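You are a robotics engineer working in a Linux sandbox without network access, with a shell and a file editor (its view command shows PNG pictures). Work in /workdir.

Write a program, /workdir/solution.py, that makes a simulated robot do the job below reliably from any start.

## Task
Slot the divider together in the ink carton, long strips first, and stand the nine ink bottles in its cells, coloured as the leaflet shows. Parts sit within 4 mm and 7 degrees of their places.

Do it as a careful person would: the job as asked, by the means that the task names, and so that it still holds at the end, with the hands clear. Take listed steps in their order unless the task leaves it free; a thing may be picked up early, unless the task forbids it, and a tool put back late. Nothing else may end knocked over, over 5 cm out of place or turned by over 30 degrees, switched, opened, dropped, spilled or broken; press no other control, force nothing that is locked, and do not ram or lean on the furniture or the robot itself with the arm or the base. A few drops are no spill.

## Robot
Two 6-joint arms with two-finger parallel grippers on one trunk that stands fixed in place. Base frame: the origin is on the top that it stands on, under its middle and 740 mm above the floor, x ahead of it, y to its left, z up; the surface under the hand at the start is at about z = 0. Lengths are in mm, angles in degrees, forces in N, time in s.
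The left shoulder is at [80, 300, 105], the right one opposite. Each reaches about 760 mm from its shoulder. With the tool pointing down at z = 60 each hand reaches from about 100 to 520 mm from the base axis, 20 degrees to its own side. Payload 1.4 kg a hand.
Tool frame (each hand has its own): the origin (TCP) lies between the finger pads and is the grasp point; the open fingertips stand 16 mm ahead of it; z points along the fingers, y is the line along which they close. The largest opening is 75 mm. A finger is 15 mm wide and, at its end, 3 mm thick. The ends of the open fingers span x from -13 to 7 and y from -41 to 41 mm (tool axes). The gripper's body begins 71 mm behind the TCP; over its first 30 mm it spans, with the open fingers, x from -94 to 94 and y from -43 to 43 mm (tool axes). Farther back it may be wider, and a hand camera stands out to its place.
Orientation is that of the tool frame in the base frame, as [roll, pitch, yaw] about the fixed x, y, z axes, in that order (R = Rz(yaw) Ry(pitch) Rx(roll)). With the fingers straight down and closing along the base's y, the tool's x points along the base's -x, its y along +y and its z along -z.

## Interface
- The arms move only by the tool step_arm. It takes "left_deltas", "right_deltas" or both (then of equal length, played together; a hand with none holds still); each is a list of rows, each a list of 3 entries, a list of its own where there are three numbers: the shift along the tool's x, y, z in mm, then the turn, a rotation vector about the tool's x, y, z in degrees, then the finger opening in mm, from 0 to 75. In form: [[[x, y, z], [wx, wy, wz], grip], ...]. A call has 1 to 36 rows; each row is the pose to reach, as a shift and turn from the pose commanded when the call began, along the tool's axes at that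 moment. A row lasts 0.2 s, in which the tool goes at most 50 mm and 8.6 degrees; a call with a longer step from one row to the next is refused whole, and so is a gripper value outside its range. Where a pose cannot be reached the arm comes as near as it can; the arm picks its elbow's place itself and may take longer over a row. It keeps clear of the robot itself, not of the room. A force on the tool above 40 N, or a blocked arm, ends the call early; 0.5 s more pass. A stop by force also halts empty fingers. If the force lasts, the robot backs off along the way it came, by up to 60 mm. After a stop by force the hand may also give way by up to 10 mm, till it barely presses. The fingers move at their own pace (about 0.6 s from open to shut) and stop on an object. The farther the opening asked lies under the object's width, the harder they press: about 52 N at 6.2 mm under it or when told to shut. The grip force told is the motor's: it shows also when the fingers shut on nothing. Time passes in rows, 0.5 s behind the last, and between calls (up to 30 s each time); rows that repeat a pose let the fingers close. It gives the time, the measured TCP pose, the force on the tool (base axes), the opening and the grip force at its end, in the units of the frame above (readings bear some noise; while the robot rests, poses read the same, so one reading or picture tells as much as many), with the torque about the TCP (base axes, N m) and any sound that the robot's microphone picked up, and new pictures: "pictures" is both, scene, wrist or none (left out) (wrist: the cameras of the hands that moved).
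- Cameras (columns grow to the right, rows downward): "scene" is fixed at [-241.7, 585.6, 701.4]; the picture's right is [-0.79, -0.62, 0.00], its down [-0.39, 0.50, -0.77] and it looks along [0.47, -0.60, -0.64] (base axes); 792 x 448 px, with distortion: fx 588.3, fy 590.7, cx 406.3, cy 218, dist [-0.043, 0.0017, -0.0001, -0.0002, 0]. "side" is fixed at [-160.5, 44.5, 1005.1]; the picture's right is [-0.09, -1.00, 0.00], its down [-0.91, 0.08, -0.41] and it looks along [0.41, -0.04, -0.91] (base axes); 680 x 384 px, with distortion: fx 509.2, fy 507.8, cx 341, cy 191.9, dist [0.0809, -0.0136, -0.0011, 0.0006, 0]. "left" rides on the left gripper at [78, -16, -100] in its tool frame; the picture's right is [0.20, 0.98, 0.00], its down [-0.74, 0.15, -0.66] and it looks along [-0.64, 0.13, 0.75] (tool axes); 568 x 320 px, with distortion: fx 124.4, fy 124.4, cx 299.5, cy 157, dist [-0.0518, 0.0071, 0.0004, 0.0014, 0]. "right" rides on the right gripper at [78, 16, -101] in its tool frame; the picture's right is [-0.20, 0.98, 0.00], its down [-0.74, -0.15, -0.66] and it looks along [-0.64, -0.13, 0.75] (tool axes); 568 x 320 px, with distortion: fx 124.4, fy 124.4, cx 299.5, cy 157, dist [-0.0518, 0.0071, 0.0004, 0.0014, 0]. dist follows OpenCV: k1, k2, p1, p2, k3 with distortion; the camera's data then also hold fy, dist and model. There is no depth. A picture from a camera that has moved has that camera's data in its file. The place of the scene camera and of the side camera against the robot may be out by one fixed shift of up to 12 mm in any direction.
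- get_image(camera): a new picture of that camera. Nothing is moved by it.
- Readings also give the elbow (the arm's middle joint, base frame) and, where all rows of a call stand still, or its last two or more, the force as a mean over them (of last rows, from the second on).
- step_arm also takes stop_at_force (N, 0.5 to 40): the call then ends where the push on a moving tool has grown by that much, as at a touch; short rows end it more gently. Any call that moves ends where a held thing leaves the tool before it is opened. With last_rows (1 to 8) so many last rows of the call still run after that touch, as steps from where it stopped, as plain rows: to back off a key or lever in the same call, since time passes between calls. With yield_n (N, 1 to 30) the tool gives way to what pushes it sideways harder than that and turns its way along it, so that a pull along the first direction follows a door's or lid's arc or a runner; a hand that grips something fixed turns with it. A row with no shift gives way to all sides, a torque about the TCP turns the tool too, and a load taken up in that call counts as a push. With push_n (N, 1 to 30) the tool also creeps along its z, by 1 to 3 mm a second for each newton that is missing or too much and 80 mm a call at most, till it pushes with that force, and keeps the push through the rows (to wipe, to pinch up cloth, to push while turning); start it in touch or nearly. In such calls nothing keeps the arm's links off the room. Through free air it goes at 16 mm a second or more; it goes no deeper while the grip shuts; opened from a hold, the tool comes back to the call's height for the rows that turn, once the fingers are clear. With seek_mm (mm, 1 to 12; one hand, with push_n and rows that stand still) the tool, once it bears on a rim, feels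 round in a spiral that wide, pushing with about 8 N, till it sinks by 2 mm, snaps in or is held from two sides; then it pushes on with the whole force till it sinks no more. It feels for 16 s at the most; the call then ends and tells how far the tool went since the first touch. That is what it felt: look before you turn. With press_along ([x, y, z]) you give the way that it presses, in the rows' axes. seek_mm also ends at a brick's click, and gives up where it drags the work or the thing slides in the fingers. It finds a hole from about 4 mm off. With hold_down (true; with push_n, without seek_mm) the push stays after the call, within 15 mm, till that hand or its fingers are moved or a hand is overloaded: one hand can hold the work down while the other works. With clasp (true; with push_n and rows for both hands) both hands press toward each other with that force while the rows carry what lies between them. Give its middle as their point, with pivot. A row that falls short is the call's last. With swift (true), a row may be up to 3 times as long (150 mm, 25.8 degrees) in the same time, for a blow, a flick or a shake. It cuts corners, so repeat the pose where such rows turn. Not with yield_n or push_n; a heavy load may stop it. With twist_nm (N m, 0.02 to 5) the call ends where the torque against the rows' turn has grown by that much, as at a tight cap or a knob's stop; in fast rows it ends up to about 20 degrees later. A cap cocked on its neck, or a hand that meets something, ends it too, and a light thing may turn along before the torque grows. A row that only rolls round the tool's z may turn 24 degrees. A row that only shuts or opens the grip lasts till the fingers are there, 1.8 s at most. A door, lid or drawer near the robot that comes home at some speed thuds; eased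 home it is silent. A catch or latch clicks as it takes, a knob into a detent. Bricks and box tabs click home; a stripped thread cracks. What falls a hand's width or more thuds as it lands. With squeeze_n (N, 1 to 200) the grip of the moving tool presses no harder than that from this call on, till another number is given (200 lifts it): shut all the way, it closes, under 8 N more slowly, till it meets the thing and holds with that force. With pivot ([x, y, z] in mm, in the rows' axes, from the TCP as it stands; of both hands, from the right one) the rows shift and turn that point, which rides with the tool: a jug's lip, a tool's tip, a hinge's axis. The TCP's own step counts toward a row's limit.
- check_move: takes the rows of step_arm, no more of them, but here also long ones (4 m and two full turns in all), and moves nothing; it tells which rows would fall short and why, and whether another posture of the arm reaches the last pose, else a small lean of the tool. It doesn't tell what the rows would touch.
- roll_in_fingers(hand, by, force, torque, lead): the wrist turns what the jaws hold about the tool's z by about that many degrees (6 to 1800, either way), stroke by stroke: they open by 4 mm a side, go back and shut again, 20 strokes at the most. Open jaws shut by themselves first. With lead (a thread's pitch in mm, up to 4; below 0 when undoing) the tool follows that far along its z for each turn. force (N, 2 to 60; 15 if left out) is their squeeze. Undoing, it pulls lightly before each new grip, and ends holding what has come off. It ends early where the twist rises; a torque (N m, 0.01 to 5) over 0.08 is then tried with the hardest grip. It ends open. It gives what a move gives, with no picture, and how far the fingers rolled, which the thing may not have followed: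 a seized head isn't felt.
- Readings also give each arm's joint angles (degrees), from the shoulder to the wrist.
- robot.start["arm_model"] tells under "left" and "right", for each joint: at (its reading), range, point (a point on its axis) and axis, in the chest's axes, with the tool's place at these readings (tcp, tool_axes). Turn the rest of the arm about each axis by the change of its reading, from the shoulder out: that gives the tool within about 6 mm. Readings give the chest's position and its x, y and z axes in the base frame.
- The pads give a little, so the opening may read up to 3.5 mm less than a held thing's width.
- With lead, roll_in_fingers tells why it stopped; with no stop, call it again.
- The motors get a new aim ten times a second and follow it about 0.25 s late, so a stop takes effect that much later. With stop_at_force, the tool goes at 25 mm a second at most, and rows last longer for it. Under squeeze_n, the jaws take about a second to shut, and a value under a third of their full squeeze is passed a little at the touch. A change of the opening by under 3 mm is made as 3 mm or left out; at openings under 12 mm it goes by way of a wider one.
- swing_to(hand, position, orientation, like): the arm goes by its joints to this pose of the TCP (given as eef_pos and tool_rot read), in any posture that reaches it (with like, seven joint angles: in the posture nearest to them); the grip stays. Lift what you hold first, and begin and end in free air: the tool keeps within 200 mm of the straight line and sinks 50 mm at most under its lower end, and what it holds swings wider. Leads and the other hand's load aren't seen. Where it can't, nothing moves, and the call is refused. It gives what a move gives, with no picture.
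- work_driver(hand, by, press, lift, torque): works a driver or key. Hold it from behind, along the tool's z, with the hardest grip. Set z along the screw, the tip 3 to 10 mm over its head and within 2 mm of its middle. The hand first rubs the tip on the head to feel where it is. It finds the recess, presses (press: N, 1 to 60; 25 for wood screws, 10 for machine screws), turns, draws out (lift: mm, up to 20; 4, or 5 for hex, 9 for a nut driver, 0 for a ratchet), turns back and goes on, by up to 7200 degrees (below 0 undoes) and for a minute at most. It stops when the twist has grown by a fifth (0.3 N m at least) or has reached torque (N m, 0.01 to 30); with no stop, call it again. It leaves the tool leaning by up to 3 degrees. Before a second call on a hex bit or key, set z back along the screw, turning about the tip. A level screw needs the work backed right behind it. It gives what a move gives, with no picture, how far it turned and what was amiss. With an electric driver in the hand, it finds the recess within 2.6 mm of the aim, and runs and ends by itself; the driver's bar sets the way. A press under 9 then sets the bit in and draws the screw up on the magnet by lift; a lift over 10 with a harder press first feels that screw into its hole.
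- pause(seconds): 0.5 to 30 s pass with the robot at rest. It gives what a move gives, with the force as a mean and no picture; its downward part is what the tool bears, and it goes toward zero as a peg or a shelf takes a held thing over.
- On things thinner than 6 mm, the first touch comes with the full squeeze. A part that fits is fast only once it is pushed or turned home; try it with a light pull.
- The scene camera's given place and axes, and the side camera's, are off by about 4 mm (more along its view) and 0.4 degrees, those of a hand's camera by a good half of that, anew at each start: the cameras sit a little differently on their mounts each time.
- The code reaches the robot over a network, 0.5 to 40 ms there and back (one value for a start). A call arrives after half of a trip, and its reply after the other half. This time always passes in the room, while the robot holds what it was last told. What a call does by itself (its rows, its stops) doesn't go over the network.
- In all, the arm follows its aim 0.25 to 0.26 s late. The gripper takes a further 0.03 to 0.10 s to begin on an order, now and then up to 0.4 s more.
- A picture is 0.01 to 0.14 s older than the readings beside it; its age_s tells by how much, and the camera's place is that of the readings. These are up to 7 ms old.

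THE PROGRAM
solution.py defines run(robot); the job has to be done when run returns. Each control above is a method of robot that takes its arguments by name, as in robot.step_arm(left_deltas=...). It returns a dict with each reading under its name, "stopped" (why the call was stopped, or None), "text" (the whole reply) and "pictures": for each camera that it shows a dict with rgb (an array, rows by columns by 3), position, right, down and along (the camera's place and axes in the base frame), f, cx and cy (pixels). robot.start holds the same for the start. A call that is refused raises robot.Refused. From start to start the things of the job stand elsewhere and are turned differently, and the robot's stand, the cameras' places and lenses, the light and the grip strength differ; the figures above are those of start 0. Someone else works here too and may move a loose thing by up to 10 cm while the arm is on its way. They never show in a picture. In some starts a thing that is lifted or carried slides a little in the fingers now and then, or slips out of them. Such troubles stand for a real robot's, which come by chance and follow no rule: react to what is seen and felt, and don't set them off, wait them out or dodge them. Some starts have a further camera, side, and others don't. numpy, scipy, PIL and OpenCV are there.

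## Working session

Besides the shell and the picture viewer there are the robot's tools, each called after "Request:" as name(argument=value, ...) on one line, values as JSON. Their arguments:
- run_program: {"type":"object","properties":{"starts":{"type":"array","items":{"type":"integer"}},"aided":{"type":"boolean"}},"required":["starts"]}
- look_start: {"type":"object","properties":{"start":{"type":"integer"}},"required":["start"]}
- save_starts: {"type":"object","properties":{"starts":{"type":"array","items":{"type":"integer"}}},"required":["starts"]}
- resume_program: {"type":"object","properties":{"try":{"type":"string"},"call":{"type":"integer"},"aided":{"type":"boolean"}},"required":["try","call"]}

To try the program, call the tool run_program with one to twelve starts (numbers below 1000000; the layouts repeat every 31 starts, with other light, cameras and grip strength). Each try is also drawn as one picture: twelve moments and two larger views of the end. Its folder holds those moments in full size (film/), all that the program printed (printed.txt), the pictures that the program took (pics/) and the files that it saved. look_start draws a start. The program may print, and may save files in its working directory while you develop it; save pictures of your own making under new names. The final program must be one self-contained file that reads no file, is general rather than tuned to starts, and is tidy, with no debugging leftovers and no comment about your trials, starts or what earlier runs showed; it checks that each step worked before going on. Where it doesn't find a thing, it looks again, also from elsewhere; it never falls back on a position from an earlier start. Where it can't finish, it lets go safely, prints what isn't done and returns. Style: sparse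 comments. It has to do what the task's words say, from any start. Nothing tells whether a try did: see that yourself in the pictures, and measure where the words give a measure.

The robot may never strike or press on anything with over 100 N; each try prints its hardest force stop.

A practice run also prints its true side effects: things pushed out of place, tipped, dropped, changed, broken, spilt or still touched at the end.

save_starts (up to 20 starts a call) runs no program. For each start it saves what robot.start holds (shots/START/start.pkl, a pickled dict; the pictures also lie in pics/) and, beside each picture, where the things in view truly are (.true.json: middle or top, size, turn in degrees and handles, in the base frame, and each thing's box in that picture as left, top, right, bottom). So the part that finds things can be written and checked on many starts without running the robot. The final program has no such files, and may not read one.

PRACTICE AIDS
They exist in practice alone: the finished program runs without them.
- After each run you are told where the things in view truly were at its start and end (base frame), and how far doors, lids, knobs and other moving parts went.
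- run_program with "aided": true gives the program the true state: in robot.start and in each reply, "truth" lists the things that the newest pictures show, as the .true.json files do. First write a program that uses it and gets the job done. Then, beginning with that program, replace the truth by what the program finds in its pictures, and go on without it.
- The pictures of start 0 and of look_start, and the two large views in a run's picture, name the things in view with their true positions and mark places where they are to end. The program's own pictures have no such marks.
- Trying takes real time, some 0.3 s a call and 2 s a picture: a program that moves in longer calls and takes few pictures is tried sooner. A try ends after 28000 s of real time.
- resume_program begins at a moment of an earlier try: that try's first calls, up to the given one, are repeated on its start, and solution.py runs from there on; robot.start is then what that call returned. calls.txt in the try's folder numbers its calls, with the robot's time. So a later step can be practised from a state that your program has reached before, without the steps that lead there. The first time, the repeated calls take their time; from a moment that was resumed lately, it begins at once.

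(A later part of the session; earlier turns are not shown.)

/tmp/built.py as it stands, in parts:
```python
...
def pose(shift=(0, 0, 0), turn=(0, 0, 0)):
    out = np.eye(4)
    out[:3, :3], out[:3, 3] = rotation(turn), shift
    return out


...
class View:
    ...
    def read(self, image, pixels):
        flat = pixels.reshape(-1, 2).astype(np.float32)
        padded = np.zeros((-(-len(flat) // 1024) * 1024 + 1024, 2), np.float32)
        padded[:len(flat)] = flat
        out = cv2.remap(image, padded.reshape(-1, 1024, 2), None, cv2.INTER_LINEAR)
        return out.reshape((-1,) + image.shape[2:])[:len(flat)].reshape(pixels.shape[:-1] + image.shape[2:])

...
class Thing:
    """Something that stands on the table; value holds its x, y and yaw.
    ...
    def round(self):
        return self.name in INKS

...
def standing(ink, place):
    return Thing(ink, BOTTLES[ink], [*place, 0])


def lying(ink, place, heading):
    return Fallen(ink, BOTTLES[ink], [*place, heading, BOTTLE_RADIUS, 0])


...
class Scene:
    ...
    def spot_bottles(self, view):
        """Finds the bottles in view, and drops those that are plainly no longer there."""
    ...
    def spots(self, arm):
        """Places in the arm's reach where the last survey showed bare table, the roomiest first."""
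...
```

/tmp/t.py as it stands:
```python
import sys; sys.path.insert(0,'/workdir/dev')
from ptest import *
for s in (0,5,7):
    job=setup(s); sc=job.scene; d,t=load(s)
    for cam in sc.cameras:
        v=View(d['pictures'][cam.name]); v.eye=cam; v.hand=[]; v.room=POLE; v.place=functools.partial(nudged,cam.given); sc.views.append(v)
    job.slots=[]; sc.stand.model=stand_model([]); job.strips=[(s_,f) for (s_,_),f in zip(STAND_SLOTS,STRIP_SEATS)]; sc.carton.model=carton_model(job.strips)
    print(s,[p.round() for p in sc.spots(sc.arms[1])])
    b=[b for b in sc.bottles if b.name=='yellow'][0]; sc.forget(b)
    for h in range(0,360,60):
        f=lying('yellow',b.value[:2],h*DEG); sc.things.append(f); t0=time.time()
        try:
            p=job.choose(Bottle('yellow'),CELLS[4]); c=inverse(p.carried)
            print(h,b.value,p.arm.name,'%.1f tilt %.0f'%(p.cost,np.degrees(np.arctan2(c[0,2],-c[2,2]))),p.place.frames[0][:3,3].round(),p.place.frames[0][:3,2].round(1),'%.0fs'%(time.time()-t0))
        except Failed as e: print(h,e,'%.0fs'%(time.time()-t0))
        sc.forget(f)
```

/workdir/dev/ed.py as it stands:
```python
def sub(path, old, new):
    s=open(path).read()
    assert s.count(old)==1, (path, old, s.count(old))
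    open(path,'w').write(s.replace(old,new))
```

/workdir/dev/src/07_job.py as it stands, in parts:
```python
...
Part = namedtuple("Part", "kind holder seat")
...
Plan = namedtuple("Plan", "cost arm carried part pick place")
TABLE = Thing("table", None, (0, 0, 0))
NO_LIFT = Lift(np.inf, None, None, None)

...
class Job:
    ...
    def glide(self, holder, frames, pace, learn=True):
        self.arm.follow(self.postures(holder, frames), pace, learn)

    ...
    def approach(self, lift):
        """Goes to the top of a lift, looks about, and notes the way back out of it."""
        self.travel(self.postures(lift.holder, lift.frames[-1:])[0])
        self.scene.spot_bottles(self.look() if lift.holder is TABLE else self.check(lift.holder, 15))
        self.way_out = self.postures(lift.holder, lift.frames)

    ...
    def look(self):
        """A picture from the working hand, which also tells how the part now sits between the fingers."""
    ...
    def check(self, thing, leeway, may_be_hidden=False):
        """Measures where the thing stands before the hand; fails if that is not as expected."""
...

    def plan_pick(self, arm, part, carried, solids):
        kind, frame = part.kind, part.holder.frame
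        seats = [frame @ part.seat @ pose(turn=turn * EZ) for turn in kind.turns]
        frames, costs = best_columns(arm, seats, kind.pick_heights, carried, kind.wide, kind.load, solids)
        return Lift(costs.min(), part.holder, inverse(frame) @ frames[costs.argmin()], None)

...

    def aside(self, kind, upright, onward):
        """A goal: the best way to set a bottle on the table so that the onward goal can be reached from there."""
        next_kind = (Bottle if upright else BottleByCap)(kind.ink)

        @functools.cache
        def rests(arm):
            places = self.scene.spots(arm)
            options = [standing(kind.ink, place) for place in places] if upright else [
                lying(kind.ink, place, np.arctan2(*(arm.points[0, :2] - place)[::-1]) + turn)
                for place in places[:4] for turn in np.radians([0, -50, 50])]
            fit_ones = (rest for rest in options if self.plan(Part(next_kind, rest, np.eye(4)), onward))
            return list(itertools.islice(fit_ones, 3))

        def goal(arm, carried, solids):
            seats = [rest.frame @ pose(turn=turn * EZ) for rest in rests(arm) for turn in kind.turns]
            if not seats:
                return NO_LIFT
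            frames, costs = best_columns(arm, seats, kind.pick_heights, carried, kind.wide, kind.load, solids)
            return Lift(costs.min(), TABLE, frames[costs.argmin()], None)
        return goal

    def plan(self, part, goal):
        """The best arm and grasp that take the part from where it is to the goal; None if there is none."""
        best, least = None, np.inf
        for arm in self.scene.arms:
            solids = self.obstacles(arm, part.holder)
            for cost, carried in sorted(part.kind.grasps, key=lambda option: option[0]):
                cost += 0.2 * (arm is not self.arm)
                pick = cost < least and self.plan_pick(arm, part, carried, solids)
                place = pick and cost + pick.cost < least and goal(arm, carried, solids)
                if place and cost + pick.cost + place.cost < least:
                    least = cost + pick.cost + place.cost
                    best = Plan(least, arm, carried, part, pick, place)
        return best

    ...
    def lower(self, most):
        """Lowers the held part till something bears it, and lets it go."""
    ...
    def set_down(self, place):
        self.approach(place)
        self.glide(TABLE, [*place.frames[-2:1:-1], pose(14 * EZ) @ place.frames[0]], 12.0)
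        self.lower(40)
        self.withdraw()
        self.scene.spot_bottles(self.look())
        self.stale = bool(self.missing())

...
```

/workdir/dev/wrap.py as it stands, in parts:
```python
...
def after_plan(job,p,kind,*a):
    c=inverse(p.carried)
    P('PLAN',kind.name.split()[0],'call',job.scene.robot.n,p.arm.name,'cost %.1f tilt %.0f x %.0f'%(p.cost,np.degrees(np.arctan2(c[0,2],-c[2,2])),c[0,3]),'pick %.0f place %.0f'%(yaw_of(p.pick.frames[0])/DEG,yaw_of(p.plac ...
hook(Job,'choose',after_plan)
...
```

```bash
cd /workdir/dev; python3 - <<'E'
from ed import sub
p='src/07_job.py'
s=open(p).read()
i=s.index('    def aside(self'); j=s.index('    def plan(self')
s=s[:i]+'''    def aside(self, kind, upright, onward):
        """A goal: the best way to set a bottle on the table so that the onward goal can be reached from there."""
        @functools.cache
        def rests(arm):
            places = self.scene.spots(arm)
            if upright:
                return [standing(kind.ink, place) for place in places]
            return [lying(kind.ink, place, np.arctan2(*(arm.points[0, :2] - place)[::-1]) + turn * DEG)
                    for place in places[:5] for turn in (0, -40, 40, -75, 75)]

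        @functools.cache
        def next_plan(rest):
            return self.plan(Part((Bottle if upright else BottleByCap)(kind.ink), rest, np.eye(4)), onward)

        def goal(arm, carried, solids):
            lifts = [self.plan_pick(arm, Part(kind, rest, np.eye(4)), carried, solids) for rest in rests(arm)]
            lifts = [lift._replace(cost=lift.cost + rank / len(lifts)) for rank, lift in enumerate(lifts)]
            usable = (lift for lift in sorted(lifts, key=lambda lift: lift.cost)
                      if lift.cost < np.inf and next_plan(lift.holder))
            return min(itertools.islice(usable, 2), key=lambda lift: lift.cost + next_plan(lift.holder).cost, default=NO_LIFT)
        return goal

'''+s[j:]
open(p,'w').write(s)
sub(p,'''TABLE = Thing("table", None, (0, 0, 0))
''','')
sub(p,'''        self.scene.spot_bottles(self.look() if lift.holder is TABLE else self.check(lift.holder, 15))
''','''        self.scene.spot_bottles(self.check(lift.holder, 15) if lift.holder in self.scene.things else self.look())
''')
sub(p,'''        self.glide(TABLE, [*place.frames[-2:1:-1], pose(14 * EZ) @ place.frames[0]], 12.0)
        self.lower(40)
''','''        self.glide(place.holder, place.frames[-2:0:-1], 12.0)
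        self.lower(45)
''')
sub(p,'''    def plan_pick(self''','''    def plan_lift(self''')
s=open(p).read().replace('plan_pick','plan_lift'); open(p,'w').write(s)
E
python3 /tmp/t.py
```

```text
0 [array([ 40., 130.]), array([320., -90.]), array([ 330., -500.]), array([120., 140.]), array([240., -90.]), array([170., -70.]), array([ 410., -290.]), array([ 460., -360.]), array([ 160., -510.]), array([ 270., -540.])]
0 [379.   2.   0.] right 3.1 tilt 108 [0. 0. 0.] [ 0. -0.  1.] 32s
60 [379.   2.   0.] left 6.5 tilt -63 [0. 0. 0.] [0. 0. 1.] 3s
120 [379.   2.   0.] left 7.0 tilt -63 [0. 0. 0.] [0. 0. 1.] 3s
180 [379.   2.   0.] left 5.8 tilt -55 [0. 0. 0.] [0. 0. 1.] 6s
240 [379.   2.   0.] left 4.8 tilt 63 [0. 0. 0.] [0. 0. 1.] 7s
300 [379.   2.   0.] right 5.3 tilt -55 [0. 0. 0.] [0. 0. 1.] 6s
5 [array([150.,  30.]), array([130., -50.]), array([110.,  90.]), array([ 390., -520.]), array([ 310., -500.]), array([ 190., -130.]), array([ 180., -600.]), array([ 300., -360.]), array([ 240., -180.]), array([220.,  40.])]
0 [ 350. -419.    0.] right 2.0 tilt 90 [0. 0. 0.] [0. 0. 1.] 37s
60 [ 350. -419.    0.] right 1.3 tilt -90 [0. 0. 0.] [0. 0. 1.] 37s
120 [ 350. -419.    0.] right 1.1 tilt -90 [0. 0. 0.] [0. 0. 1.] 12s
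180 [ 350. -419.    0.] right 1.1 tilt -90 [0. 0. 0.] [0. 0. 1.] 12s
240 [ 350. -419.    0.] right 4.0 tilt -55 [0. 0. 0.] [0. 0. 1.] 7s
300 [ 350. -419.    0.] right 2.1 tilt 90 [0. 0. 0.] [0. 0. 1.] 33s
7 [array([ 180., -620.]), array([ 110., -630.]), array([130.,  20.]), array([ 140., -560.]), array([ 390., -570.]), array([ 150., -690.]), array([ 390., -390.]), array([ 370., -210.]), array([ 460., -140.]), array([  90., -110.])]
0 [ 502. -577.    0.] right 3.6 tilt 108 [0. 0. 0.] [ 0. -0.  1.] 17s
60 [ 502. -577.    0.] right 3.9 tilt -90 [0. 0. 0.] [ 0. -0.  1.] 22s
120 [ 502. -577.    0.] right 5.3 tilt -55 [0. 0. 0.] [0. 0. 1.] 7s
180 [ 502. -577.    0.] right 4.1 tilt -55 [0. 0. 0.] [0. 0. 1.] 6s
240 [ 502. -577.    0.] right 6.3 tilt 63 [0. 0. 0.] [0. 0. 1.] 9s
300 [ 502. -577.    0.] right 4.1 tilt 108 [0. 0. 0.] [ 0. -0.  1.] 16s
```

```bash
cd /workdir/dev; python3 - <<'E'
from ed import sub
sub('wrap.py',"['ASIDE',p.place.frames[0][:3,3].round(),p.place.frames[0][:3,2].round(1)]","['ASIDE',p.place.holder.value.round(1)]")
E
python3 -c "import wrap" ; rm -f trace.txt
```

```text
(no output)
```

Request:
run_program(starts=[2,4,6,8,12,14], aided=true)

```text
start 2: the program ran to its end; ended at 1421 s after 716 calls; force stops 0; side effects: none; picture: runs/019_start2/film.png
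truly, at the start (base frame, mm): ink carton middle [372.0, -244.0, 25.0], turned -83.0 degrees; long divider strip middle [201.0, -78.0, 33.0], turned -62.0 degrees; short divider strip middle [279.0, -37.0, 33.0], turned -62.0 degrees; long divider strip middle [240.0, -57.0, 33.0], turned -62.0 degrees; short divider strip middle [318.0, -16.0, 33.0], turned -62.0 degrees; red ink bottle middle [494.0, -250.0, 40.0], turned 89.0 degrees; green ink bottle middle [309.0, -390.0, 40.0], turned -170.0 degrees; blue ink bottle middle [348.0, -584.0, 40.0], turned 56.0 degrees; green ink bottle middle [396.0, -399.0, 40.0], turned 33.0 degrees; yellow ink bottle middle [505.0, -579.0, 40.0], turned 147.0 degrees; green ink bottle middle [62.0, -505.0, 40.0], turned 4.0 degrees; blue ink bottle middle [194.0, -346.0, 40.0], turned -123.0 degrees; green ink bottle middle [429.0, -512.0, 40.0], turned -36.0 degrees; red ink bottle middle [332.0, -507.0, 40.0], turned 102.0 degrees; blue plug middle [404.0, 252.0, 7.0], turned -90.0 degrees; blue plug middle [404.0, 338.0, 7.0], turned -90.0 degrees
truly, at the end (base frame, mm): ink carton middle [409.0, -325.0, 25.0], turned -70.0 degrees; long divider strip middle [386.0, -332.0, 25.0], turned -72.0 degrees; short divider strip middle [400.0, -299.0, 25.0], turned -161.0 degrees; long divider strip middle [430.0, -317.0, 25.0], turned -71.0 degrees; short divider strip middle [417.0, -349.0, 25.0], turned -160.0 degrees; red ink bottle middle [474.0, -363.0, 43.0], turned 112.0 degrees; green ink bottle middle [393.0, -277.0, 43.0], turned -129.0 degrees; blue ink bottle middle [436.0, -259.0, 43.0], turned 134.0 degrees; green ink bottle middle [455.0, -309.0, 43.0], turned 69.0 degrees; yellow ink bottle middle [405.0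, -319.0, 43.0], turned 131.0 degrees; green ink bottle middle [310.0, -397.0, 19.0], turned 77.0 degrees; blue ink bottle middle [390.0, -358.0, 65.0], turned -71.0 degrees; green ink bottle middle [426.0, -378.0, 43.0], turned -22.0 degrees; red ink bottle middle [346.0, -291.0, 43.0], turned 141.0 degrees; blue lead middle [291.0, 295.0, 3.0]; blue plug middle [404.0, 338.0, 7.0], turned -90.0 degrees
ValueError: operands could not be broadcast together with shapes (5,) (3,)
real time 2056 s, 220 pictures

start 4: the program ran to its end; ended at 1330 s after 494 calls; force stops 0; side effects: none; picture: runs/019_start4/film.png
truly, at the start (base frame, mm): ink carton middle [357.0, -236.0, 25.0], turned -86.0 degrees; long divider strip middle [222.0, -18.0, 33.0], turned -106.0 degrees; short divider strip middle [307.0, -42.0, 33.0], turned -106.0 degrees; long divider strip middle [264.0, -30.0, 33.0], turned -106.0 degrees; short divider strip middle [349.0, -54.0, 33.0], turned -106.0 degrees; red ink bottle middle [156.0, -258.0, 40.0], turned -165.0 degrees; green ink bottle middle [147.0, -487.0, 40.0], turned 117.0 degrees; blue ink bottle middle [217.0, -319.0, 40.0], turned -86.0 degrees; green ink bottle middle [445.0, -375.0, 40.0], turned 73.0 degrees; yellow ink bottle middle [370.0, -426.0, 40.0], turned 178.0 degrees; green ink bottle middle [228.0, -478.0, 40.0], turned -57.0 degrees; blue ink bottle middle [483.0, -561.0, 40.0], turned 155.0 degrees; green ink bottle middle [478.0, -179.0, 40.0], turned 173.0 degrees; red ink bottle middle [364.0, -506.0, 40.0], turned 72.0 degrees; blue plug middle [404.0, 252.0, 7.0], turned -90.0 degrees; blue plug middle [404.0, 338.0, 7.0], turned -90.0 degrees
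truly, at the end (base frame, mm): ink carton middle [360.0, -238.0, 25.0], turned -91.0 degrees; long divider strip middle [337.0, -238.0, 25.0], turned -89.0 degrees; short divider strip middle [360.0, -212.0, 25.0], turned -179.0 degrees; long divider strip middle [383.0, -238.0, 25.0], turned -89.0 degrees; short divider strip middle [361.0, -264.0, 25.0], turned 179.0 degrees; red ink bottle middle [156.0, -258.0, 40.0], turned -165.0 degrees; green ink bottle middle [147.0, -487.0, 40.0], turned 117.0 degrees; blue ink bottle middle [405.0, -187.0, 43.0], turned 42.0 degrees; green ink bottle middle [445.0, -375.0, 40.0], turned 73.0 degrees; yellow ink bottle middle [370.0, -426.0, 40.0], turned 178.0 degrees; green ink bottle middle [228.0, -478.0, 40.0], turned -57.0 degrees; blue ink bottle middle [483.0, -561.0, 40.0], turned 155.0 degrees; green ink bottle middle [407.0, -250.0, 60.0], turned 164.0 degrees; red ink bottle middle [364.0, -506.0, 40.0], turned 72.0 degrees; blue lead middle [291.0, 295.0, 3.0]; ink carton leaflet middle [656.0, -251.0, 133.0], turned -86.0 degrees
lib.Failed: the green is no longer there
real time 2275 s, 186 pictures

start 6: the program ran to its end; ended at 1532 s after 570 calls; force stops 0; side effects: ink green is still touched; picture: runs/019_start6/film.png
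truly, at the start (base frame, mm): ink carton middle [320.0, 184.0, 25.0], turned -92.0 degrees; long divider strip middle [276.0, 376.0, 33.0], turned -99.0 degrees; short divider strip middle [363.0, 363.0, 33.0], turned -99.0 degrees; long divider strip middle [320.0, 369.0, 33.0], turned -99.0 degrees; short divider strip middle [406.0, 356.0, 33.0], turned -99.0 degrees; red ink bottle middle [182.0, 256.0, 40.0], turned 111.0 degrees; green ink bottle middle [188.0, 116.0, 40.0], turned 40.0 degrees; blue ink bottle middle [275.0, -45.0, 40.0], turned 140.0 degrees; green ink bottle middle [374.0, 20.0, 40.0], turned 95.0 degrees; yellow ink bottle middle [424.0, -46.0, 40.0], turned 3.0 degrees; green ink bottle middle [81.0, -90.0, 40.0], turned 24.0 degrees; blue ink bottle middle [116.0, 160.0, 40.0], turned 123.0 degrees; green ink bottle middle [378.0, -106.0, 40.0], turned -171.0 degrees; red ink bottle middle [306.0, -209.0, 40.0], turned -172.0 degrees; strip stand middle [341.0, 366.0, 11.0], turned -99.0 degrees; ink carton leaflet middle [546.0, 206.0, 133.0], turned -90.0 degrees
truly, at the end (base frame, mm): ink carton middle [378.0, 197.0, 25.0], turned -93.0 degrees; long divider strip middle [402.0, 196.0, 25.0], turned 87.0 degrees; short divider strip middle [378.0, 171.0, 25.0], turned 177.0 degrees; long divider strip middle [356.0, 199.0, 25.0], turned 87.0 degrees; short divider strip middle [381.0, 224.0, 25.0], turned 176.0 degrees; red ink bottle middle [182.0, 256.0, 40.0], turned 111.0 degrees; green ink bottle middle [334.0, 201.0, 43.0], turned 37.0 degrees; blue ink bottle middle [275.0, -45.0, 40.0], turned 140.0 degrees; green ink bottle middle [325.0, 200.0, 135.0], turned 143.0 degrees; yellow ink bottle middle [424.0, -46.0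, 40.0], turned 3.0 degrees; green ink bottle middle [81.0, -90.0, 40.0], turned 24.0 degrees; blue ink bottle middle [328.0, 148.0, 44.0], turned 105.0 degrees; green ink bottle middle [378.0, -106.0, 40.0], turned -171.0 degrees; red ink bottle middle [306.0, -209.0, 40.0], turned -172.0 degrees; strip stand middle [344.0, 366.0, 11.0], turned -98.0 degrees; ink carton leaflet middle [551.0, 206.0, 133.0], turned -91.0 degrees
lib.Failed: the carton is no longer there
real time 2298 s, 197 pictures

start 8: the program ran to its end; ended at 677 s after 418 calls; force stops 0; side effects: none; picture: runs/019_start8/film.png
truly, at the start (base frame, mm): ink carton middle [367.0, -256.0, 25.0], turned -91.0 degrees; long divider strip middle [339.0, -24.0, 33.0], turned -114.0 degrees; short divider strip middle [420.0, -60.0, 33.0], turned -114.0 degrees; long divider strip middle [379.0, -42.0, 33.0], turned -114.0 degrees; short divider strip middle [460.0, -77.0, 33.0], turned -114.0 degrees; red ink bottle middle [423.0, -616.0, 40.0], turned 94.0 degrees; green ink bottle middle [287.0, -457.0, 40.0], turned -91.0 degrees; blue ink bottle middle [213.0, -145.0, 40.0], turned 98.0 degrees; green ink bottle middle [436.0, -405.0, 40.0], turned -57.0 degrees; yellow ink bottle middle [492.0, -248.0, 40.0], turned 145.0 degrees; green ink bottle middle [144.0, -618.0, 40.0], turned 50.0 degrees; blue ink bottle middle [306.0, -592.0, 40.0], turned 1.0 degrees; green ink bottle middle [355.0, -429.0, 40.0], turned 123.0 degrees; red ink bottle middle [195.0, -378.0, 40.0], turned 159.0 degrees; blue plug middle [404.0, 252.0, 7.0], turned -90.0 degrees; blue plug middle [404.0, 338.0, 7.0], turned -90.0 degrees
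truly, at the end (base frame, mm): ink carton middle [365.0, -265.0, 25.0], turned -92.0 degrees; long divider strip middle [340.0, -265.0, 25.0], turned -93.0 degrees; short divider strip middle [365.0, -240.0, 25.0], turned 178.0 degrees; long divider strip middle [387.0, -266.0, 25.0], turned -92.0 degrees; short divider strip middle [363.0, -292.0, 25.0], turned 178.0 degrees; red ink bottle middle [338.0, -412.0, 19.0], turned 75.0 degrees; green ink bottle middle [362.0, -318.0, 43.0], turned -62.0 degrees; blue ink bottle middle [411.0, -215.0, 43.0], turned 82.0 degrees; green ink bottle middle [410.0, -267.0, 43.0], turned -30.0 degrees; yellow ink bottle middle [363.0, -265.0, 43.0], turned 159.0 degrees; green ink bottle middle [144.0, -618.0, 40.0], turned 50.0 degrees; blue ink bottle middle [306.0, -592.0, 40.0], turned 1.0 degrees; green ink bottle middle [366.0, -211.0, 43.0], turned 165.0 degrees; red ink bottle middle [407.0, -318.0, 43.0], turned -142.0 degrees; blue lead middle [291.0, 295.0, 3.0]; blue plug middle [404.0, 338.0, 7.0], turned -90.0 degrees
ValueError: operands could not be broadcast together with shapes (5,) (3,)
real time 862 s, 140 pictures

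start 12: the program ran to its end; ended at 385 s after 245 calls; force stops 0; side effects: none; picture: runs/019_start12/film.png
truly, at the start (base frame, mm): ink carton middle [364.0, -232.0, 25.0], turned -93.0 degrees; long divider strip middle [313.0, -21.0, 33.0], turned -88.0 degrees; short divider strip middle [401.0, -18.0, 33.0], turned -88.0 degrees; long divider strip middle [357.0, -19.0, 33.0], turned -88.0 degrees; short divider strip middle [445.0, -17.0, 33.0], turned -88.0 degrees; red ink bottle middle [232.0, -361.0, 40.0], turned -17.0 degrees; green ink bottle middle [230.0, -32.0, 40.0], turned -130.0 degrees; blue ink bottle middle [338.0, -571.0, 40.0], turned 4.0 degrees; green ink bottle middle [535.0, -424.0, 40.0], turned -157.0 degrees; yellow ink bottle middle [450.0, -594.0, 40.0], turned 145.0 degrees; green ink bottle middle [342.0, -383.0, 40.0], turned 79.0 degrees; blue ink bottle middle [500.0, -254.0, 40.0], turned -45.0 degrees; green ink bottle middle [381.0, -468.0, 40.0], turned 153.0 degrees; red ink bottle middle [157.0, -501.0, 40.0], turned 119.0 degrees; blue plug middle [404.0, 252.0, 7.0], turned -90.0 degrees; blue plug middle [404.0, 338.0, 7.0], turned -90.0 degrees
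truly, at the end (base frame, mm): ink carton middle [345.0, -236.0, 25.0], turned -88.0 degrees; long divider strip middle [368.0, -236.0, 25.0], turned -88.0 degrees; short divider strip middle [346.0, -262.0, 25.0], turned -179.0 degrees; long divider strip middle [321.0, -237.0, 25.0], turned -88.0 degrees; short divider strip middle [344.0, -210.0, 25.0], turned -179.0 degrees; red ink bottle middle [292.0, -376.0, 20.0], turned -107.0 degrees; green ink bottle middle [230.0, -32.0, 40.0], turned -130.0 degrees; blue ink bottle middle [338.0, -571.0, 40.0], turned 4.0 degrees; green ink bottle middle [535.0, -424.0, 40.0], turned -157.0 degrees; yellow ink bottle middle [450.0, -594.0, 40.0], turned 145.0 degrees; green ink bottle middle [296.0, -239.0, 44.0], turned 112.0 degrees; blue ink bottle middle [300.0, -290.0, 44.0], turned -56.0 degrees; green ink bottle middle [381.0, -468.0, 40.0], turned 153.0 degrees; red ink bottle middle [157.0, -501.0, 40.0], turned 119.0 degrees; blue lead middle [291.0, 295.0, 3.0]; blue plug middle [404.0, 338.0, 7.0], turned -90.0 degrees
ValueError: operands could not be broadcast together with shapes (5,) (3,)
real time 586 s, 83 pictures

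start 14: the program ran to its end; ended at 692 s after 364 calls; force stops 0; side effects: none; picture: runs/019_start14/film.png
truly, at the start (base frame, mm): ink carton middle [244.0, -81.0, 25.0], turned -79.0 degrees; long divider strip middle [210.0, 148.0, 33.0], turned -86.0 degrees; short divider strip middle [298.0, 154.0, 33.0], turned -86.0 degrees; long divider strip middle [254.0, 151.0, 33.0], turned -86.0 degrees; short divider strip middle [342.0, 157.0, 33.0], turned -86.0 degrees; red ink bottle middle [402.0, -389.0, 40.0], turned -120.0 degrees; green ink bottle middle [255.0, -237.0, 40.0], turned -96.0 degrees; blue ink bottle middle [329.0, -374.0, 40.0], turned 32.0 degrees; green ink bottle middle [397.0, -95.0, 40.0], turned -11.0 degrees; yellow ink bottle middle [406.0, -305.0, 40.0], turned -124.0 degrees; green ink bottle middle [112.0, -126.0, 40.0], turned 168.0 degrees; blue ink bottle middle [63.0, 83.0, 40.0], turned -26.0 degrees; green ink bottle middle [388.0, -200.0, 40.0], turned -118.0 degrees; red ink bottle middle [93.0, -2.0, 40.0], turned -24.0 degrees; red plug middle [303.0, 302.0, 7.0], turned -90.0 degrees; red plug middle [303.0, 388.0, 7.0], turned -90.0 degrees
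truly, at the end (base frame, mm): ink carton middle [256.0, -69.0, 25.0], turned -81.0 degrees; long divider strip middle [238.0, -72.0, 25.0], turned -73.0 degrees; short divider strip middle [253.0, -42.0, 25.0], turned 9.0 degrees; long divider strip middle [280.0, -65.0, 25.0], turned -80.0 degrees; short divider strip middle [262.0, -95.0, 47.0], turned -172.0 degrees; red ink bottle middle [402.0, -389.0, 40.0], turned -120.0 degrees; green ink bottle middle [255.0, -237.0, 40.0], turned -96.0 degrees; blue ink bottle middle [329.0, -374.0, 40.0], turned 32.0 degrees; green ink bottle middle [333.0, -129.0, 90.0], turned -10.0 degrees; yellow ink bottle middle [406.0, -305.0, 40.0], turned -124.0 degrees; green ink bottle middle [132.0, 25.0, 19.0], turned 76.0 degrees; blue ink bottle middle [294.0, -8.0, 44.0], turned -1.0 degrees; green ink bottle middle [388.0, -200.0, 40.0], turned -118.0 degrees; red ink bottle middle [93.0, -2.0, 40.0], turned -24.0 degrees; strip stand middle [278.0, 153.0, 11.0], turned -87.0 degrees; red plug middle [303.0, 302.0, 7.0], turned -90.0 degrees
ValueError: operands could not be broadcast together with shapes (5,) (3,)
real time 1061 s, 122 pictures
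```

```bash
cd /workdir/runs; tail -12 019_start12/trace.txt | head -10; for s in 2 4; do echo == $s; grep -E "PLAN|NOTE|DROP|SURVEY|TRUE|lowered|STOPPED" 019_start$s/trace.txt | cut -c1-210 | awk 'NR>5' | head -48; done
```

```text
  File "/tmp/built.py", line 1375, in approach
    self.scene.spot_bottles(self.check(lift.holder, 15) if lift.holder in self.scene.things else self.look())
                            ~~~~~~~~~~^^^^^^^^^^^^^^^^^
  File "/workdir/dev/wrap.py", line 37, in g
    if after: after(self,r,*a,**k)
              ~~~~~^^^^^^^^^^^^^^^
  File "/workdir/dev/wrap.py", line 78, in after_locate
    P('  pic %d %s out %.1f sup %.2f n %d surp %.0f at'%(view.n,thing.name,r,f.support,f.count,s),fmt(thing.value*[1,1,1/DEG]),'| rel',rel)
                                                                                                      ~~~~~~~~~~~^~~~~~~~~~~~
ValueError: operands could not be broadcast together with shapes (5,) (3,) 
== 2
 296 PLAN blue call 164 right cost 2.5 tilt 12 x -1 pick -60 place 105 way [0. 1. 0.] angle 9 Thing [ 193.9 -347.2   -0. ]
 307 DROP in 5.6 s
 314    call 177 STOPPED FORCED: the held thing left the tool
 314 NOTE FORCED: the held thing left the tool
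 605 SURVEY [ 371.38 -247.13  -84.55] [259.93 -48.84 -62.22] [ 574.08 -311.36] [('bgrgygrgb', 1.1)] r2(494,-253)0.86 g2(396,-402)0.87 g2(309,-392)0.86 g2(428,-515)0.84 y2(503,-581)0.79 r2(331,-510)0.92 g2(60,-5
 605 TRUE fallen b(380.0 -249.0 62.0)t97
 610 PLAN blue call 215 right cost 1.0 tilt 22 x -2 pick -45 place 105 way [0. 1. 0.] angle 9 Thing [ 347.  -587.1   -0. ]
 683 PLAN green call 242 right cost 1.2 tilt 22 x -2 pick -15 place 90 way [0. 1. 0.] angle 9 Thing [ 395.7 -401.2    0. ]
 702 DROP in 1.6 s
 704    call 255 STOPPED FORCED: the held thing left the tool
 704 NOTE FORCED: the held thing left the tool
 914 SURVEY [ 372.82 -245.88  -84.84] [259.84 -48.32 -62.26] [ 574.08 -311.36] [('bgrgygrgb', 1.1)] r2(493,-252)0.86 g2(309,-392)0.86 g2(427,-514)0.84 y2(503,-581)0.78 r2(331,-509)0.92 g2(60,-508)0.91 g2(392,-4
 914 TRUE fallen b(380.0 -249.0 62.0)t97
 917 PLAN green call 293 right cost 1.2 tilt 22 x -2 pick -15 place 90 way [0. 1. 0.] angle 9 Thing [ 392.4 -401.9    0. ]
 992 NOTE second edge caught
1000 NOTE the carton has moved
1051 PLAN red call 344 right cost 1.7 tilt 22 x -2 pick -0 place 90 way [0. 1. 0.] angle 9 Thing [ 493.5 -252.4    0. ]
1101 PLAN green call 373 right cost 0.9 tilt 22 x -2 pick -15 place 105 way [-0. -1. -0.] angle 14 Thing [ 309.1 -391.4    0. ]
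1163 PLAN yellow call 406 right cost 1.9 tilt 32 x -3 pick -30 place 105 way [-0. -1. -0.] angle 14 Thing [ 503.  -580.6   -0. ]
1217 NOTE first edge caught
1236 NOTE first edge caught
1257 NOTE first edge caught
1261 NOTE the yellow bottle has caught on an edge
1304 NOTE the right arm is held back
1313 NOTE the carton has moved
1356 PLAN green call 514 right cost 1.6 tilt 22 x -2 pick -30 place 60 way [-0. -1. -0.] angle 14 Thing [ 428.  -514.3    0. ]
1387 NOTE the right arm is held back
1403 NOTE the carton is no longer there
1579 SURVEY [ 412.84 -332.65  -68.22] [259.89 -47.96 -62.23] [ 574.08 -311.36] [('bgrgygrgb', 1.1)] r2(331,-509)0.94 g2(61,-508)0.91 g1(324,-734,LYING 120)0.66 b1(484,-456,LYING -103)0.73
1579 TRUE fallen b(434.0 -371.0 63.0)t95 g(232.0 -379.0 150.0)t1 g(227.0 -215.0 148.0)t2 g(127.0 -121.0 144.0)t3 g(219.0 -23.0 240.0)t30 g(376.0 -297.0 245.0)t32 g(364.0 -246.0 243.0)t30
1607 NOTE the carton is no longer there
1788 SURVEY [ 412.88 -332.36  -68.13] [259.81 -47.85 -62.24] [ 574.08 -311.36] [('bgrgygrgb', 1.1)] r2(331,-509)0.94 g2(60,-508)0.92 g2(322,-746,LYING 122)0.66 g1(276,-782,LYING 96)0.75 b1(493,-458,LYING -104)0
1788 TRUE fallen b(438.0 -371.0 63.0)t95 g(225.0 -380.0 143.0)t3 g(231.0 -382.0 151.0)t1 g(229.0 -221.0 144.0)t2 g(127.0 -123.0 144.0)t3 g(216.0 -30.0 237.0)t29 g(375.0 -298.0 249.0)t32 g(369.0 -246.0 247.0)t31
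1866 PLAN red call 644 right cost 0.8 tilt 22 x -2 pick -30 place 75 way [-0. -1. -0.] angle 9 Thing [ 331.4 -508.8   -0.1]
1918 PLAN green call 677 right cost 1.4 tilt 12 x -1 pick -90 place 75 way [-0. -1. -0.] angle 9 Thing [  60.4 -508.1   -0. ]
1935    call 694 STOPPED stopped in row 16 (right hand): the held thing left the tool; the commanded pose is now the measured one
1935 NOTE stopped in row 16 (right hand): the held thing left the tool; the commanded pose is now the measured one
2002 SURVEY [ 408.26 -325.89  -70.49] [259.7  -47.48 -62.21] [ 574.08 -311.36] [('bgrgygrgb', 1.1)] g2(311,-400,LYING -15)0.88 b1(465,-558,LYING -137)0.69
2002 TRUE fallen g(310.0 -397.0 19.0)t92 b(390.0 -358.0 65.0)t91
2044 PLAN green call 714 right cost 3.2 tilt 108 x -8 pick -0 place -0 ASIDE [ 320.  -520.     3.7   20.     0. ] Fallen [ 310.8 -399.9   -0.3   19.7    0. ]
== 4
 302 PLAN blue call 159 right cost 1.6 tilt 12 x -1 pick -45 place 105 way [0. 1. 0.] angle 9 Thing [ 205.2 -321.3   -0. ]
 313 DROP in 5.8 s
 320    call 173 STOPPED FORCED: the held thing left the tool
 320 NOTE FORCED: the held thing left the tool
 514 SURVEY [ 345.75 -244.36  -90.57] [ 278.65  -39.24 -107.23] [ 550.4  -265.92] [('bgrgygrgb', 1.9)] r2(145,-260)0.92 r2(349,-513)0.90 g2(131,-490)0.90 g2(213,-482)0.89 g2(468,-186)0.90 g2(432,-382)0.87 b2(46
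 514 TRUE fallen
 521 PLAN blue call 193 right cost 1.3 tilt 12 x -1 pick -0 place 105 way [0. 1. 0.] angle 9 Thing [ 234.1 -230.8   -0. ]
 630 PLAN green call 222 right cost 1.5 tilt 22 x -2 pick 15 place 105 way [0. 1. 0.] angle 9 Thing [ 467.6 -186.3    0. ]
 654    call 236 STOPPED stopped in row 6 (right hand): the held thing left the tool; the commanded pose is now the measured one
 654 NOTE stopped in row 6 (right hand): the held thing left the tool; the commanded pose is now the measured one
 751 SURVEY [ 348.87 -242.99  -91.92] [ 278.41  -39.02 -107.23] [ 550.4  -265.92] [('bgrgygrgb', 1.9)] r2(144,-260)0.93 r2(349,-512)0.89 g2(131,-490)0.90 g2(213,-481)0.90 g2(432,-382)0.85 b2(466,-569)0.91 y2(35
 751 TRUE fallen g(407.0 -250.0 60.0)t57
 767 PLAN green call 256 right cost 2.7 tilt 63 x -7 pick 0 place 90 ASIDE [130.  40.   0.] Fallen [ 500.3 -462.1    1.5   20.     0. ]
 797 NOTE the green is no longer there
 920 SURVEY [ 348.77 -242.98  -91.87] [ 278.41  -38.93 -107.25] [ 550.4  -265.92] [('bgrgygrgb', 1.9)] r2(144,-260)0.93 r2(349,-512)0.89 g2(131,-490)0.91 g2(213,-481)0.90 g2(432,-382)0.85 b2(466,-569)0.91 y2(35
 920 TRUE fallen g(407.0 -250.0 60.0)t57
 930 PLAN green call 276 right cost 3.2 tilt 63 x -7 pick 0 place 90 ASIDE [130.  40.   0.] Fallen [ 500.6 -459.9    1.5   20.     0. ]
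 955 NOTE the green is no longer there
1057 SURVEY [ 348.98 -242.81  -91.83] [ 278.45  -38.73 -107.24] [ 550.4  -265.92] [('bgrgygrgb', 1.9)] r2(144,-259)0.93 r2(349,-512)0.91 g2(132,-490)0.91 g2(213,-481)0.90 g2(432,-382)0.86 b2(467,-568)0.91 y2(35
1057 TRUE fallen g(407.0 -250.0 60.0)t57
1066 PLAN green call 296 right cost 2.7 tilt 55 x -6 pick -0 place -90 ASIDE [  50. -640.    0.] Fallen [ 503.7 -462.5    1.5   20.     0. ]
1085 NOTE the green is no longer there
1164 SURVEY [ 349.04 -242.9   -91.83] [ 278.44  -38.76 -107.25] [ 550.4  -265.92] [('bgrgygrgb', 1.9)] r2(145,-260)0.93 r2(349,-512)0.91 g2(132,-490)0.91 g2(213,-481)0.90 g2(432,-382)0.86 b2(467,-568)0.91 y2(35
1164 TRUE fallen g(407.0 -250.0 60.0)t57
1175 PLAN green call 316 right cost 3.4 tilt 63 x -7 pick 0 place -90 ASIDE [  50. -640.    0.] Fallen [ 502.  -458.9    1.6   20.     0. ]
1199 NOTE the green is no longer there
1283 SURVEY [ 349.13 -242.88  -91.8 ] [ 278.47  -38.7  -107.23] [ 550.4  -265.92] [('bgrgygrgb', 1.9)] r2(145,-259)0.93 r2(350,-512)0.91 g2(132,-490)0.91 g2(213,-481)0.90 g2(432,-382)0.86 b2(467,-568)0.91 y2(35
1283 TRUE fallen g(407.0 -250.0 60.0)t57
1293 PLAN green call 336 right cost 4.1 tilt -55 x 7 pick 180 place 15 ASIDE [  50. -640.    0.] Fallen [ 505.2 -463.2    1.6   20.     0. ]
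1316 NOTE the green is no longer there
1397 SURVEY [ 349.2  -242.75  -91.77] [ 278.46  -38.57 -107.21] [ 550.4  -265.92] [('bgrgygrgb', 1.9)] r2(145,-259)0.93 r2(350,-512)0.91 g2(132,-490)0.91 g2(214,-481)0.90 g2(433,-381)0.92 b2(467,-568)0.91 y2(35
1397 TRUE fallen g(407.0 -250.0 60.0)t57
1407 PLAN green call 354 right cost 2.7 tilt 63 x -7 pick -0 place -90 ASIDE [  50. -640.    0.] Fallen [ 498.7 -462.3    1.5   20.     0. ]
1434 NOTE the green is no longer there
1523 SURVEY [ 349.11 -242.74  -91.76] [ 278.36  -38.56 -107.19] [ 550.4  -265.92] [('bgrgygrgb', 1.9)] r2(145,-259)0.93 r2(350,-511)0.91 g2(132,-490)0.91 g2(213,-481)0.90 g2(433,-381)0.92 b2(467,-568)0.91 y2(35
1523 TRUE fallen g(407.0 -250.0 60.0)t57
1535 PLAN green call 373 right cost 2.8 tilt 55 x -6 pick 0 place -90 ASIDE [  50. -640.    0.] Fallen [ 500.6 -460.9    1.5   20.     0. ]
1558 NOTE the green is no longer there
1643 SURVEY [ 349.18 -242.71  -91.77] [ 278.42  -38.51 -107.2 ] [ 550.4  -265.92] [('bgrgygrgb', 1.9)] r2(145,-259)0.93 r2(350,-511)0.91 g2(132,-490)0.91 g2(214,-481)0.90 g2(433,-381)0.92 b2(467,-568)0.91 y2(35
1643 TRUE fallen g(407.0 -250.0 60.0)t57
1655 PLAN green call 393 right cost 2.8 tilt 63 x -7 pick 0 place -90 ASIDE [  50. -640.    0.] Fallen [ 500.3 -461.3    1.5   20.     0. ]
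1680 NOTE the green is no longer there
1759 SURVEY [ 349.14 -242.63  -91.75] [ 278.38  -38.43 -107.19] [ 550.4  -265.92] [('bgrgygrgb', 1.9)] r2(145,-259)0.93 r2(350,-511)0.91 g2(132,-490)0.91 g2(213,-481)0.90 g2(433,-382)0.92 b2(467,-568)0.91 y2(35
1759 TRUE fallen g(407.0 -250.0 60.0)t57
1769 PLAN green call 412 right cost 2.9 tilt 63 x -7 pick 0 place -90 ASIDE [  50. -640.    0.] Fallen [ 501.5 -464.9    1.5   20.     0. ]
1791 NOTE the green is no longer there
1868 SURVEY [ 349.05 -242.55  -91.75] [ 278.29  -38.34 -107.19] [ 550.4  -265.92] [('bgrgygrgb', 1.9)] r2(144,-259)0.93 r2(350,-511)0.91 g2(132,-490)0.91 g2(213,-481)0.90 g2(433,-381)0.92 b2(467,-568)0.91 y2(35
1868 TRUE fallen g(407.0 -250.0 60.0)t57
```

```bash
cd /workdir/runs; for s in 6 14 8 12; do echo == $s; grep -E "PLAN|NOTE|DROP|TRUE|lowered|CHECK" 019_start$s/trace.txt | cut -c1-130 | uniq -f1 | head -42; done
```

```text
== 6
  60 PLAN long call 17 left cost 1.5 tilt 0 x -4 pick 180 place 180 way [ 1. -0. -0.] angle 6 Thing [342.7 366.3  -1.7]
 117 CHECK 7.8
 118 PLAN long call 51 left cost 1.1 tilt 0 x -4 pick 180 place 180 way [-1.  0.  0.] angle 6 Thing [343.8 365.7  -1.7]
 164 CHECK 7.3 7.9
 166 PLAN short call 82 left cost 2.3 tilt 20 x -2 pick 180 place -90 way [-0. -1.  0.] angle 6 Thing [344.6 365.4  -1.7]
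 211 CHECK 7.9 7.5 9.3
 211 PLAN short call 115 left cost 2.1 tilt 20 x -2 pick 180 place -90 way [ 0.  1. -0.] angle 6 Thing [345.4 365.8  -1.7]
 252 CHECK 7.9 8.4 9.0 9.2
 255 PLAN blue call 143 left cost 1.5 tilt 12 x -1 pick -30 place -135 way [0. 1. 0.] angle 9 Thing [116.9 160.2  -0. ]
 292 CHECK 7.6 22.0 0.6 -0.0 0.9
 297 PLAN green call 174 left cost 1.3 tilt 12 x -1 pick -60 place -150 way [0. 1. 0.] angle 9 Thing [189.4 116.2  -0. ]
 308 DROP in 7.0 s
 319 NOTE FORCED: the held thing left the tool
 582 TRUE fallen g(283.0 189.0 64.0)t59
 588 PLAN green call 232 left cost 1.4 tilt 22 x -2 pick -45 place -135 way [0. 1. 0.] angle 9 Thing [374.3  18.1   0. ]
 645 NOTE the carton has moved
 727 NOTE the left arm is held back
 801 NOTE the carton is no longer there
1030 TRUE fallen g(221.0 376.0 155.0)t27 g(217.0 221.0 153.0)t27 g(117.0 137.0 147.0)t30 g(205.0 24.0 248.0)t45 g(369.0 312.0 250.
1067 NOTE the carton is no longer there
1230 TRUE fallen g(214.0 372.0 150.0)t29 g(219.0 224.0 151.0)t28 g(116.0 137.0 150.0)t28 g(220.0 376.0 150.0)t28 g(200.0 25.0 248.
1270 NOTE the carton is no longer there
1443 TRUE fallen g(215.0 375.0 152.0)t28 g(214.0 223.0 150.0)t28 g(121.0 134.0 148.0)t29 g(210.0 377.0 149.0)t29 g(202.0 19.0 252.
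1466 NOTE the carton is no longer there
1639 TRUE fallen g(215.0 373.0 150.0)t28 g(212.0 230.0 147.0)t29 g(114.0 130.0 150.0)t28 g(209.0 376.0 146.0)t29 g(201.0 20.0 253.
1666 NOTE the carton is no longer there
1826 TRUE fallen g(214.0 374.0 150.0)t28 g(215.0 225.0 151.0)t28 g(116.0 136.0 150.0)t27 g(207.0 378.0 148.0)t29 g(200.0 24.0 255.
1849 NOTE the carton is no longer there
2030 TRUE fallen g(213.0 373.0 149.0)t28 g(213.0 228.0 150.0)t28 g(113.0 133.0 148.0)t28 g(208.0 378.0 147.0)t28 g(203.0 20.0 254.
2066 NOTE the left arm is held back
2089 NOTE the carton is no longer there
2271 TRUE fallen g(215.0 372.0 148.0)t28 g(214.0 223.0 148.0)t29 g(118.0 137.0 148.0)t30 g(220.0 375.0 152.0)t28 g(203.0 28.0 243.
2298 NOTE the carton is no longer there
== 14
  78 PLAN long call 17 left cost 1.2 tilt 20 x -2 pick -0 place 0 way [1. 0. 0.] angle 6 Thing [288.2 147.1  -1.5]
 129 CHECK 9.0
 130 PLAN long call 47 left cost 1.1 tilt 20 x -2 pick 0 place 0 way [-1. -0. -0.] angle 6 Thing [288.  149.1  -1.5]
 171 CHECK 8.1 8.5
 172 PLAN short call 79 left cost 3.0 tilt 20 x -2 pick 0 place 90 way [0. 1. 0.] angle 6 Thing [288.8 148.4  -1.5]
 215 CHECK 6.8 7.2 9.4
 216 PLAN short call 110 right cost 3.9 tilt 20 x -50 pick 180 place 90 way [-0. -1. -0.] angle 6 Thing [289.7 147.6  -1.5]
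 268 NOTE the short strip does not go down
 340 NOTE first edge caught
 360 CHECK 4.6 5.1 9.2 4.3
 368 PLAN blue call 221 left cost 1.6 tilt 22 x -2 pick -75 place 30 way [0. 1. 0.] angle 9 Thing [74.  83.3 -0. ]
 413 CHECK 10.0 26.0 -2.1 -0.8 1.2
 420 PLAN green call 253 right cost 1.5 tilt 22 x -2 pick 30 place 135 way [0. 1. 0.] angle 9 Thing [ 404.9 -102.8    0. ]
 435 DROP in 4.5 s
 441 NOTE FORCED: the held thing left the tool
 708 TRUE fallen g(333.0 -129.0 90.0)t0
 712 PLAN green call 307 left cost 1.8 tilt 22 x -2 pick -90 place 30 way [0. 1. 0.] angle 9 Thing [ 119.  -128.8   -0. ]
 754 DROP in 5.2 s
 760 NOTE FORCED: the held thing left the tool
 996 TRUE fallen g(333.0 -129.0 90.0)t0 g(132.0 25.0 19.0)t92
1046 PLAN green call 362 left cost 4.1 tilt -90 x 8 pick -165 place 180 ASIDE [130.  110.    2.6  20.    0. ] Fallen [141.1  22.1 
== 8
 119 PLAN long call 35 right cost 1.4 tilt 10 x -3 pick 180 place 180 way [-1.  0.  0.] angle 6 Thing [400.3 -48.3  -2. ]
 163 CHECK 7.4
 165 PLAN long call 65 right cost 1.4 tilt 10 x -3 pick 180 place 180 way [ 1. -0. -0.] angle 6 Thing [399.3 -47.4  -2. ]
 204 CHECK 8.4 7.5
 205 PLAN short call 97 right cost 1.9 tilt 20 x -2 pick 180 place 90 way [0. 1. 0.] angle 6 Thing [399.8 -46.8  -2. ]
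 244 CHECK 8.0 5.1 9.4
 245 PLAN short call 127 right cost 1.9 tilt 30 x -1 pick 180 place 90 way [-0. -1. -0.] angle 6 Thing [399.7 -47.9  -2. ]
 284 CHECK 8.4 6.1 9.3 9.4
 288 PLAN blue call 156 right cost 1.1 tilt 22 x -2 pick 30 place 105 way [0. 1. 0.] angle 9 Thing [ 214.  -142.4   -0. ]
 329 CHECK 9.5 21.0 1.1 -2.3 0.7
 333 PLAN green call 190 right cost 1.2 tilt 22 x -2 pick -15 place 105 way [0. 1. 0.] angle 9 Thing [ 435.9 -403.5    0. ]
 373 CHECK 8.0 20.0 0.9 -1.2 -0.1
 379 PLAN red call 223 right cost 2.1 tilt 12 x -1 pick -60 place 90 way [0. 1. 0.] angle 9 Thing [ 195.2 -376.    -0. ]
 419 CHECK 9.0 19.0 -2.1 -1.9 -1.6
 425 PLAN green call 252 right cost 1.1 tilt 22 x -2 pick -30 place 105 way [-0. -1. -0.] angle 14 Thing [ 355.8 -427.2    0. ]
 470 CHECK 10.0 27.0 -1.3 -1.3 2.0
 473 PLAN yellow call 284 right cost 1.5 tilt 22 x -2 pick 0 place 105 way [-0. -1. -0.] angle 14 Thing [ 492.3 -247.4    0. ]
 516 CHECK 6.4 18.0 -0.4 -0.6 0.5
 524 PLAN green call 316 right cost 1.4 tilt 12 x -1 pick -30 place 90 way [-0. -1. -0.] angle 14 Thing [ 287.4 -456.    -0. ]
 537 DROP in 1.9 s
 540 NOTE FORCED: the held thing left the tool
 643 TRUE fallen
 647 PLAN green call 351 right cost 1.4 tilt 12 x -1 pick -30 place 90 way [-0. -1. -0.] angle 14 Thing [ 281.7 -451.2    0. ]
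 712 CHECK 9.6 25.0 -0.7 -1.6 1.9
 713 PLAN red call 381 right cost 1.6 tilt 32 x -3 pick -45 place 120 way [-0. -1. -0.] angle 9 Thing [ 422.2 -617.8   -0. ]
 725 DROP in 5.1 s
 731 NOTE FORCED: the held thing left the tool
 824 TRUE fallen r(338.0 -412.0 19.0)t92
 847 PLAN red call 416 right cost 2.4 tilt -55 x 7 pick 180 place -30 ASIDE [150.  30.   0.] Fallen [ 336.6 -410.1    2.9   19.8  
== 12
  70 PLAN long call 17 right cost 1.5 tilt 10 x -3 pick 180 place -0 way [1. 0. 0.] angle 6 Thing [367.3  -7.9  -1.5]
 121 CHECK 7.2
 122 PLAN long call 49 right cost 1.4 tilt 10 x -3 pick 180 place -0 way [-1. -0. -0.] angle 6 Thing [368.9  -6.3  -1.5]
 165 CHECK 7.2 7.4
 166 PLAN short call 81 right cost 2.2 tilt 30 x -1 pick 180 place -90 way [-0. -1.  0.] angle 6 Thing [368.6  -4.3  -1.5]
 205 CHECK 5.9 7.3 9.3
 206 PLAN short call 112 right cost 2.5 tilt 30 x -1 pick 180 place -90 way [ 0.  1. -0.] angle 6 Thing [369.4  -4.9  -1.5]
 249 CHECK 6.3 8.4 9.4 9.4
 251 PLAN blue call 144 right cost 1.2 tilt 22 x -2 pick 15 place -90 way [0. 1. 0.] angle 9 Thing [ 498.6 -237.6    0. ]
 286 CHECK 9.2 22.0 1.3 0.7 3.0
 289 PLAN green call 177 right cost 1.2 tilt 22 x -2 pick -15 place -75 way [0. 1. 0.] angle 9 Thing [ 346.4 -372.7    0. ]
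 330 CHECK 8.3 19.0 -1.2 1.3 1.4
 332 PLAN red call 209 right cost 1.6 tilt 12 x -1 pick -30 place -45 way [0. 1. 0.] angle 9 Thing [ 234.2 -353.    -0. ]
 342 DROP in 2.4 s
 345 NOTE FORCED: the held thing left the tool
 515 TRUE fallen r(292.0 -376.0 20.0)t91
 571 PLAN red call 243 right cost 1.7 tilt 90 x -8 pick -0 place 0 ASIDE [140.   50.   -0.5  20.    0. ] Fallen [ 295.7 -365.1   -
```

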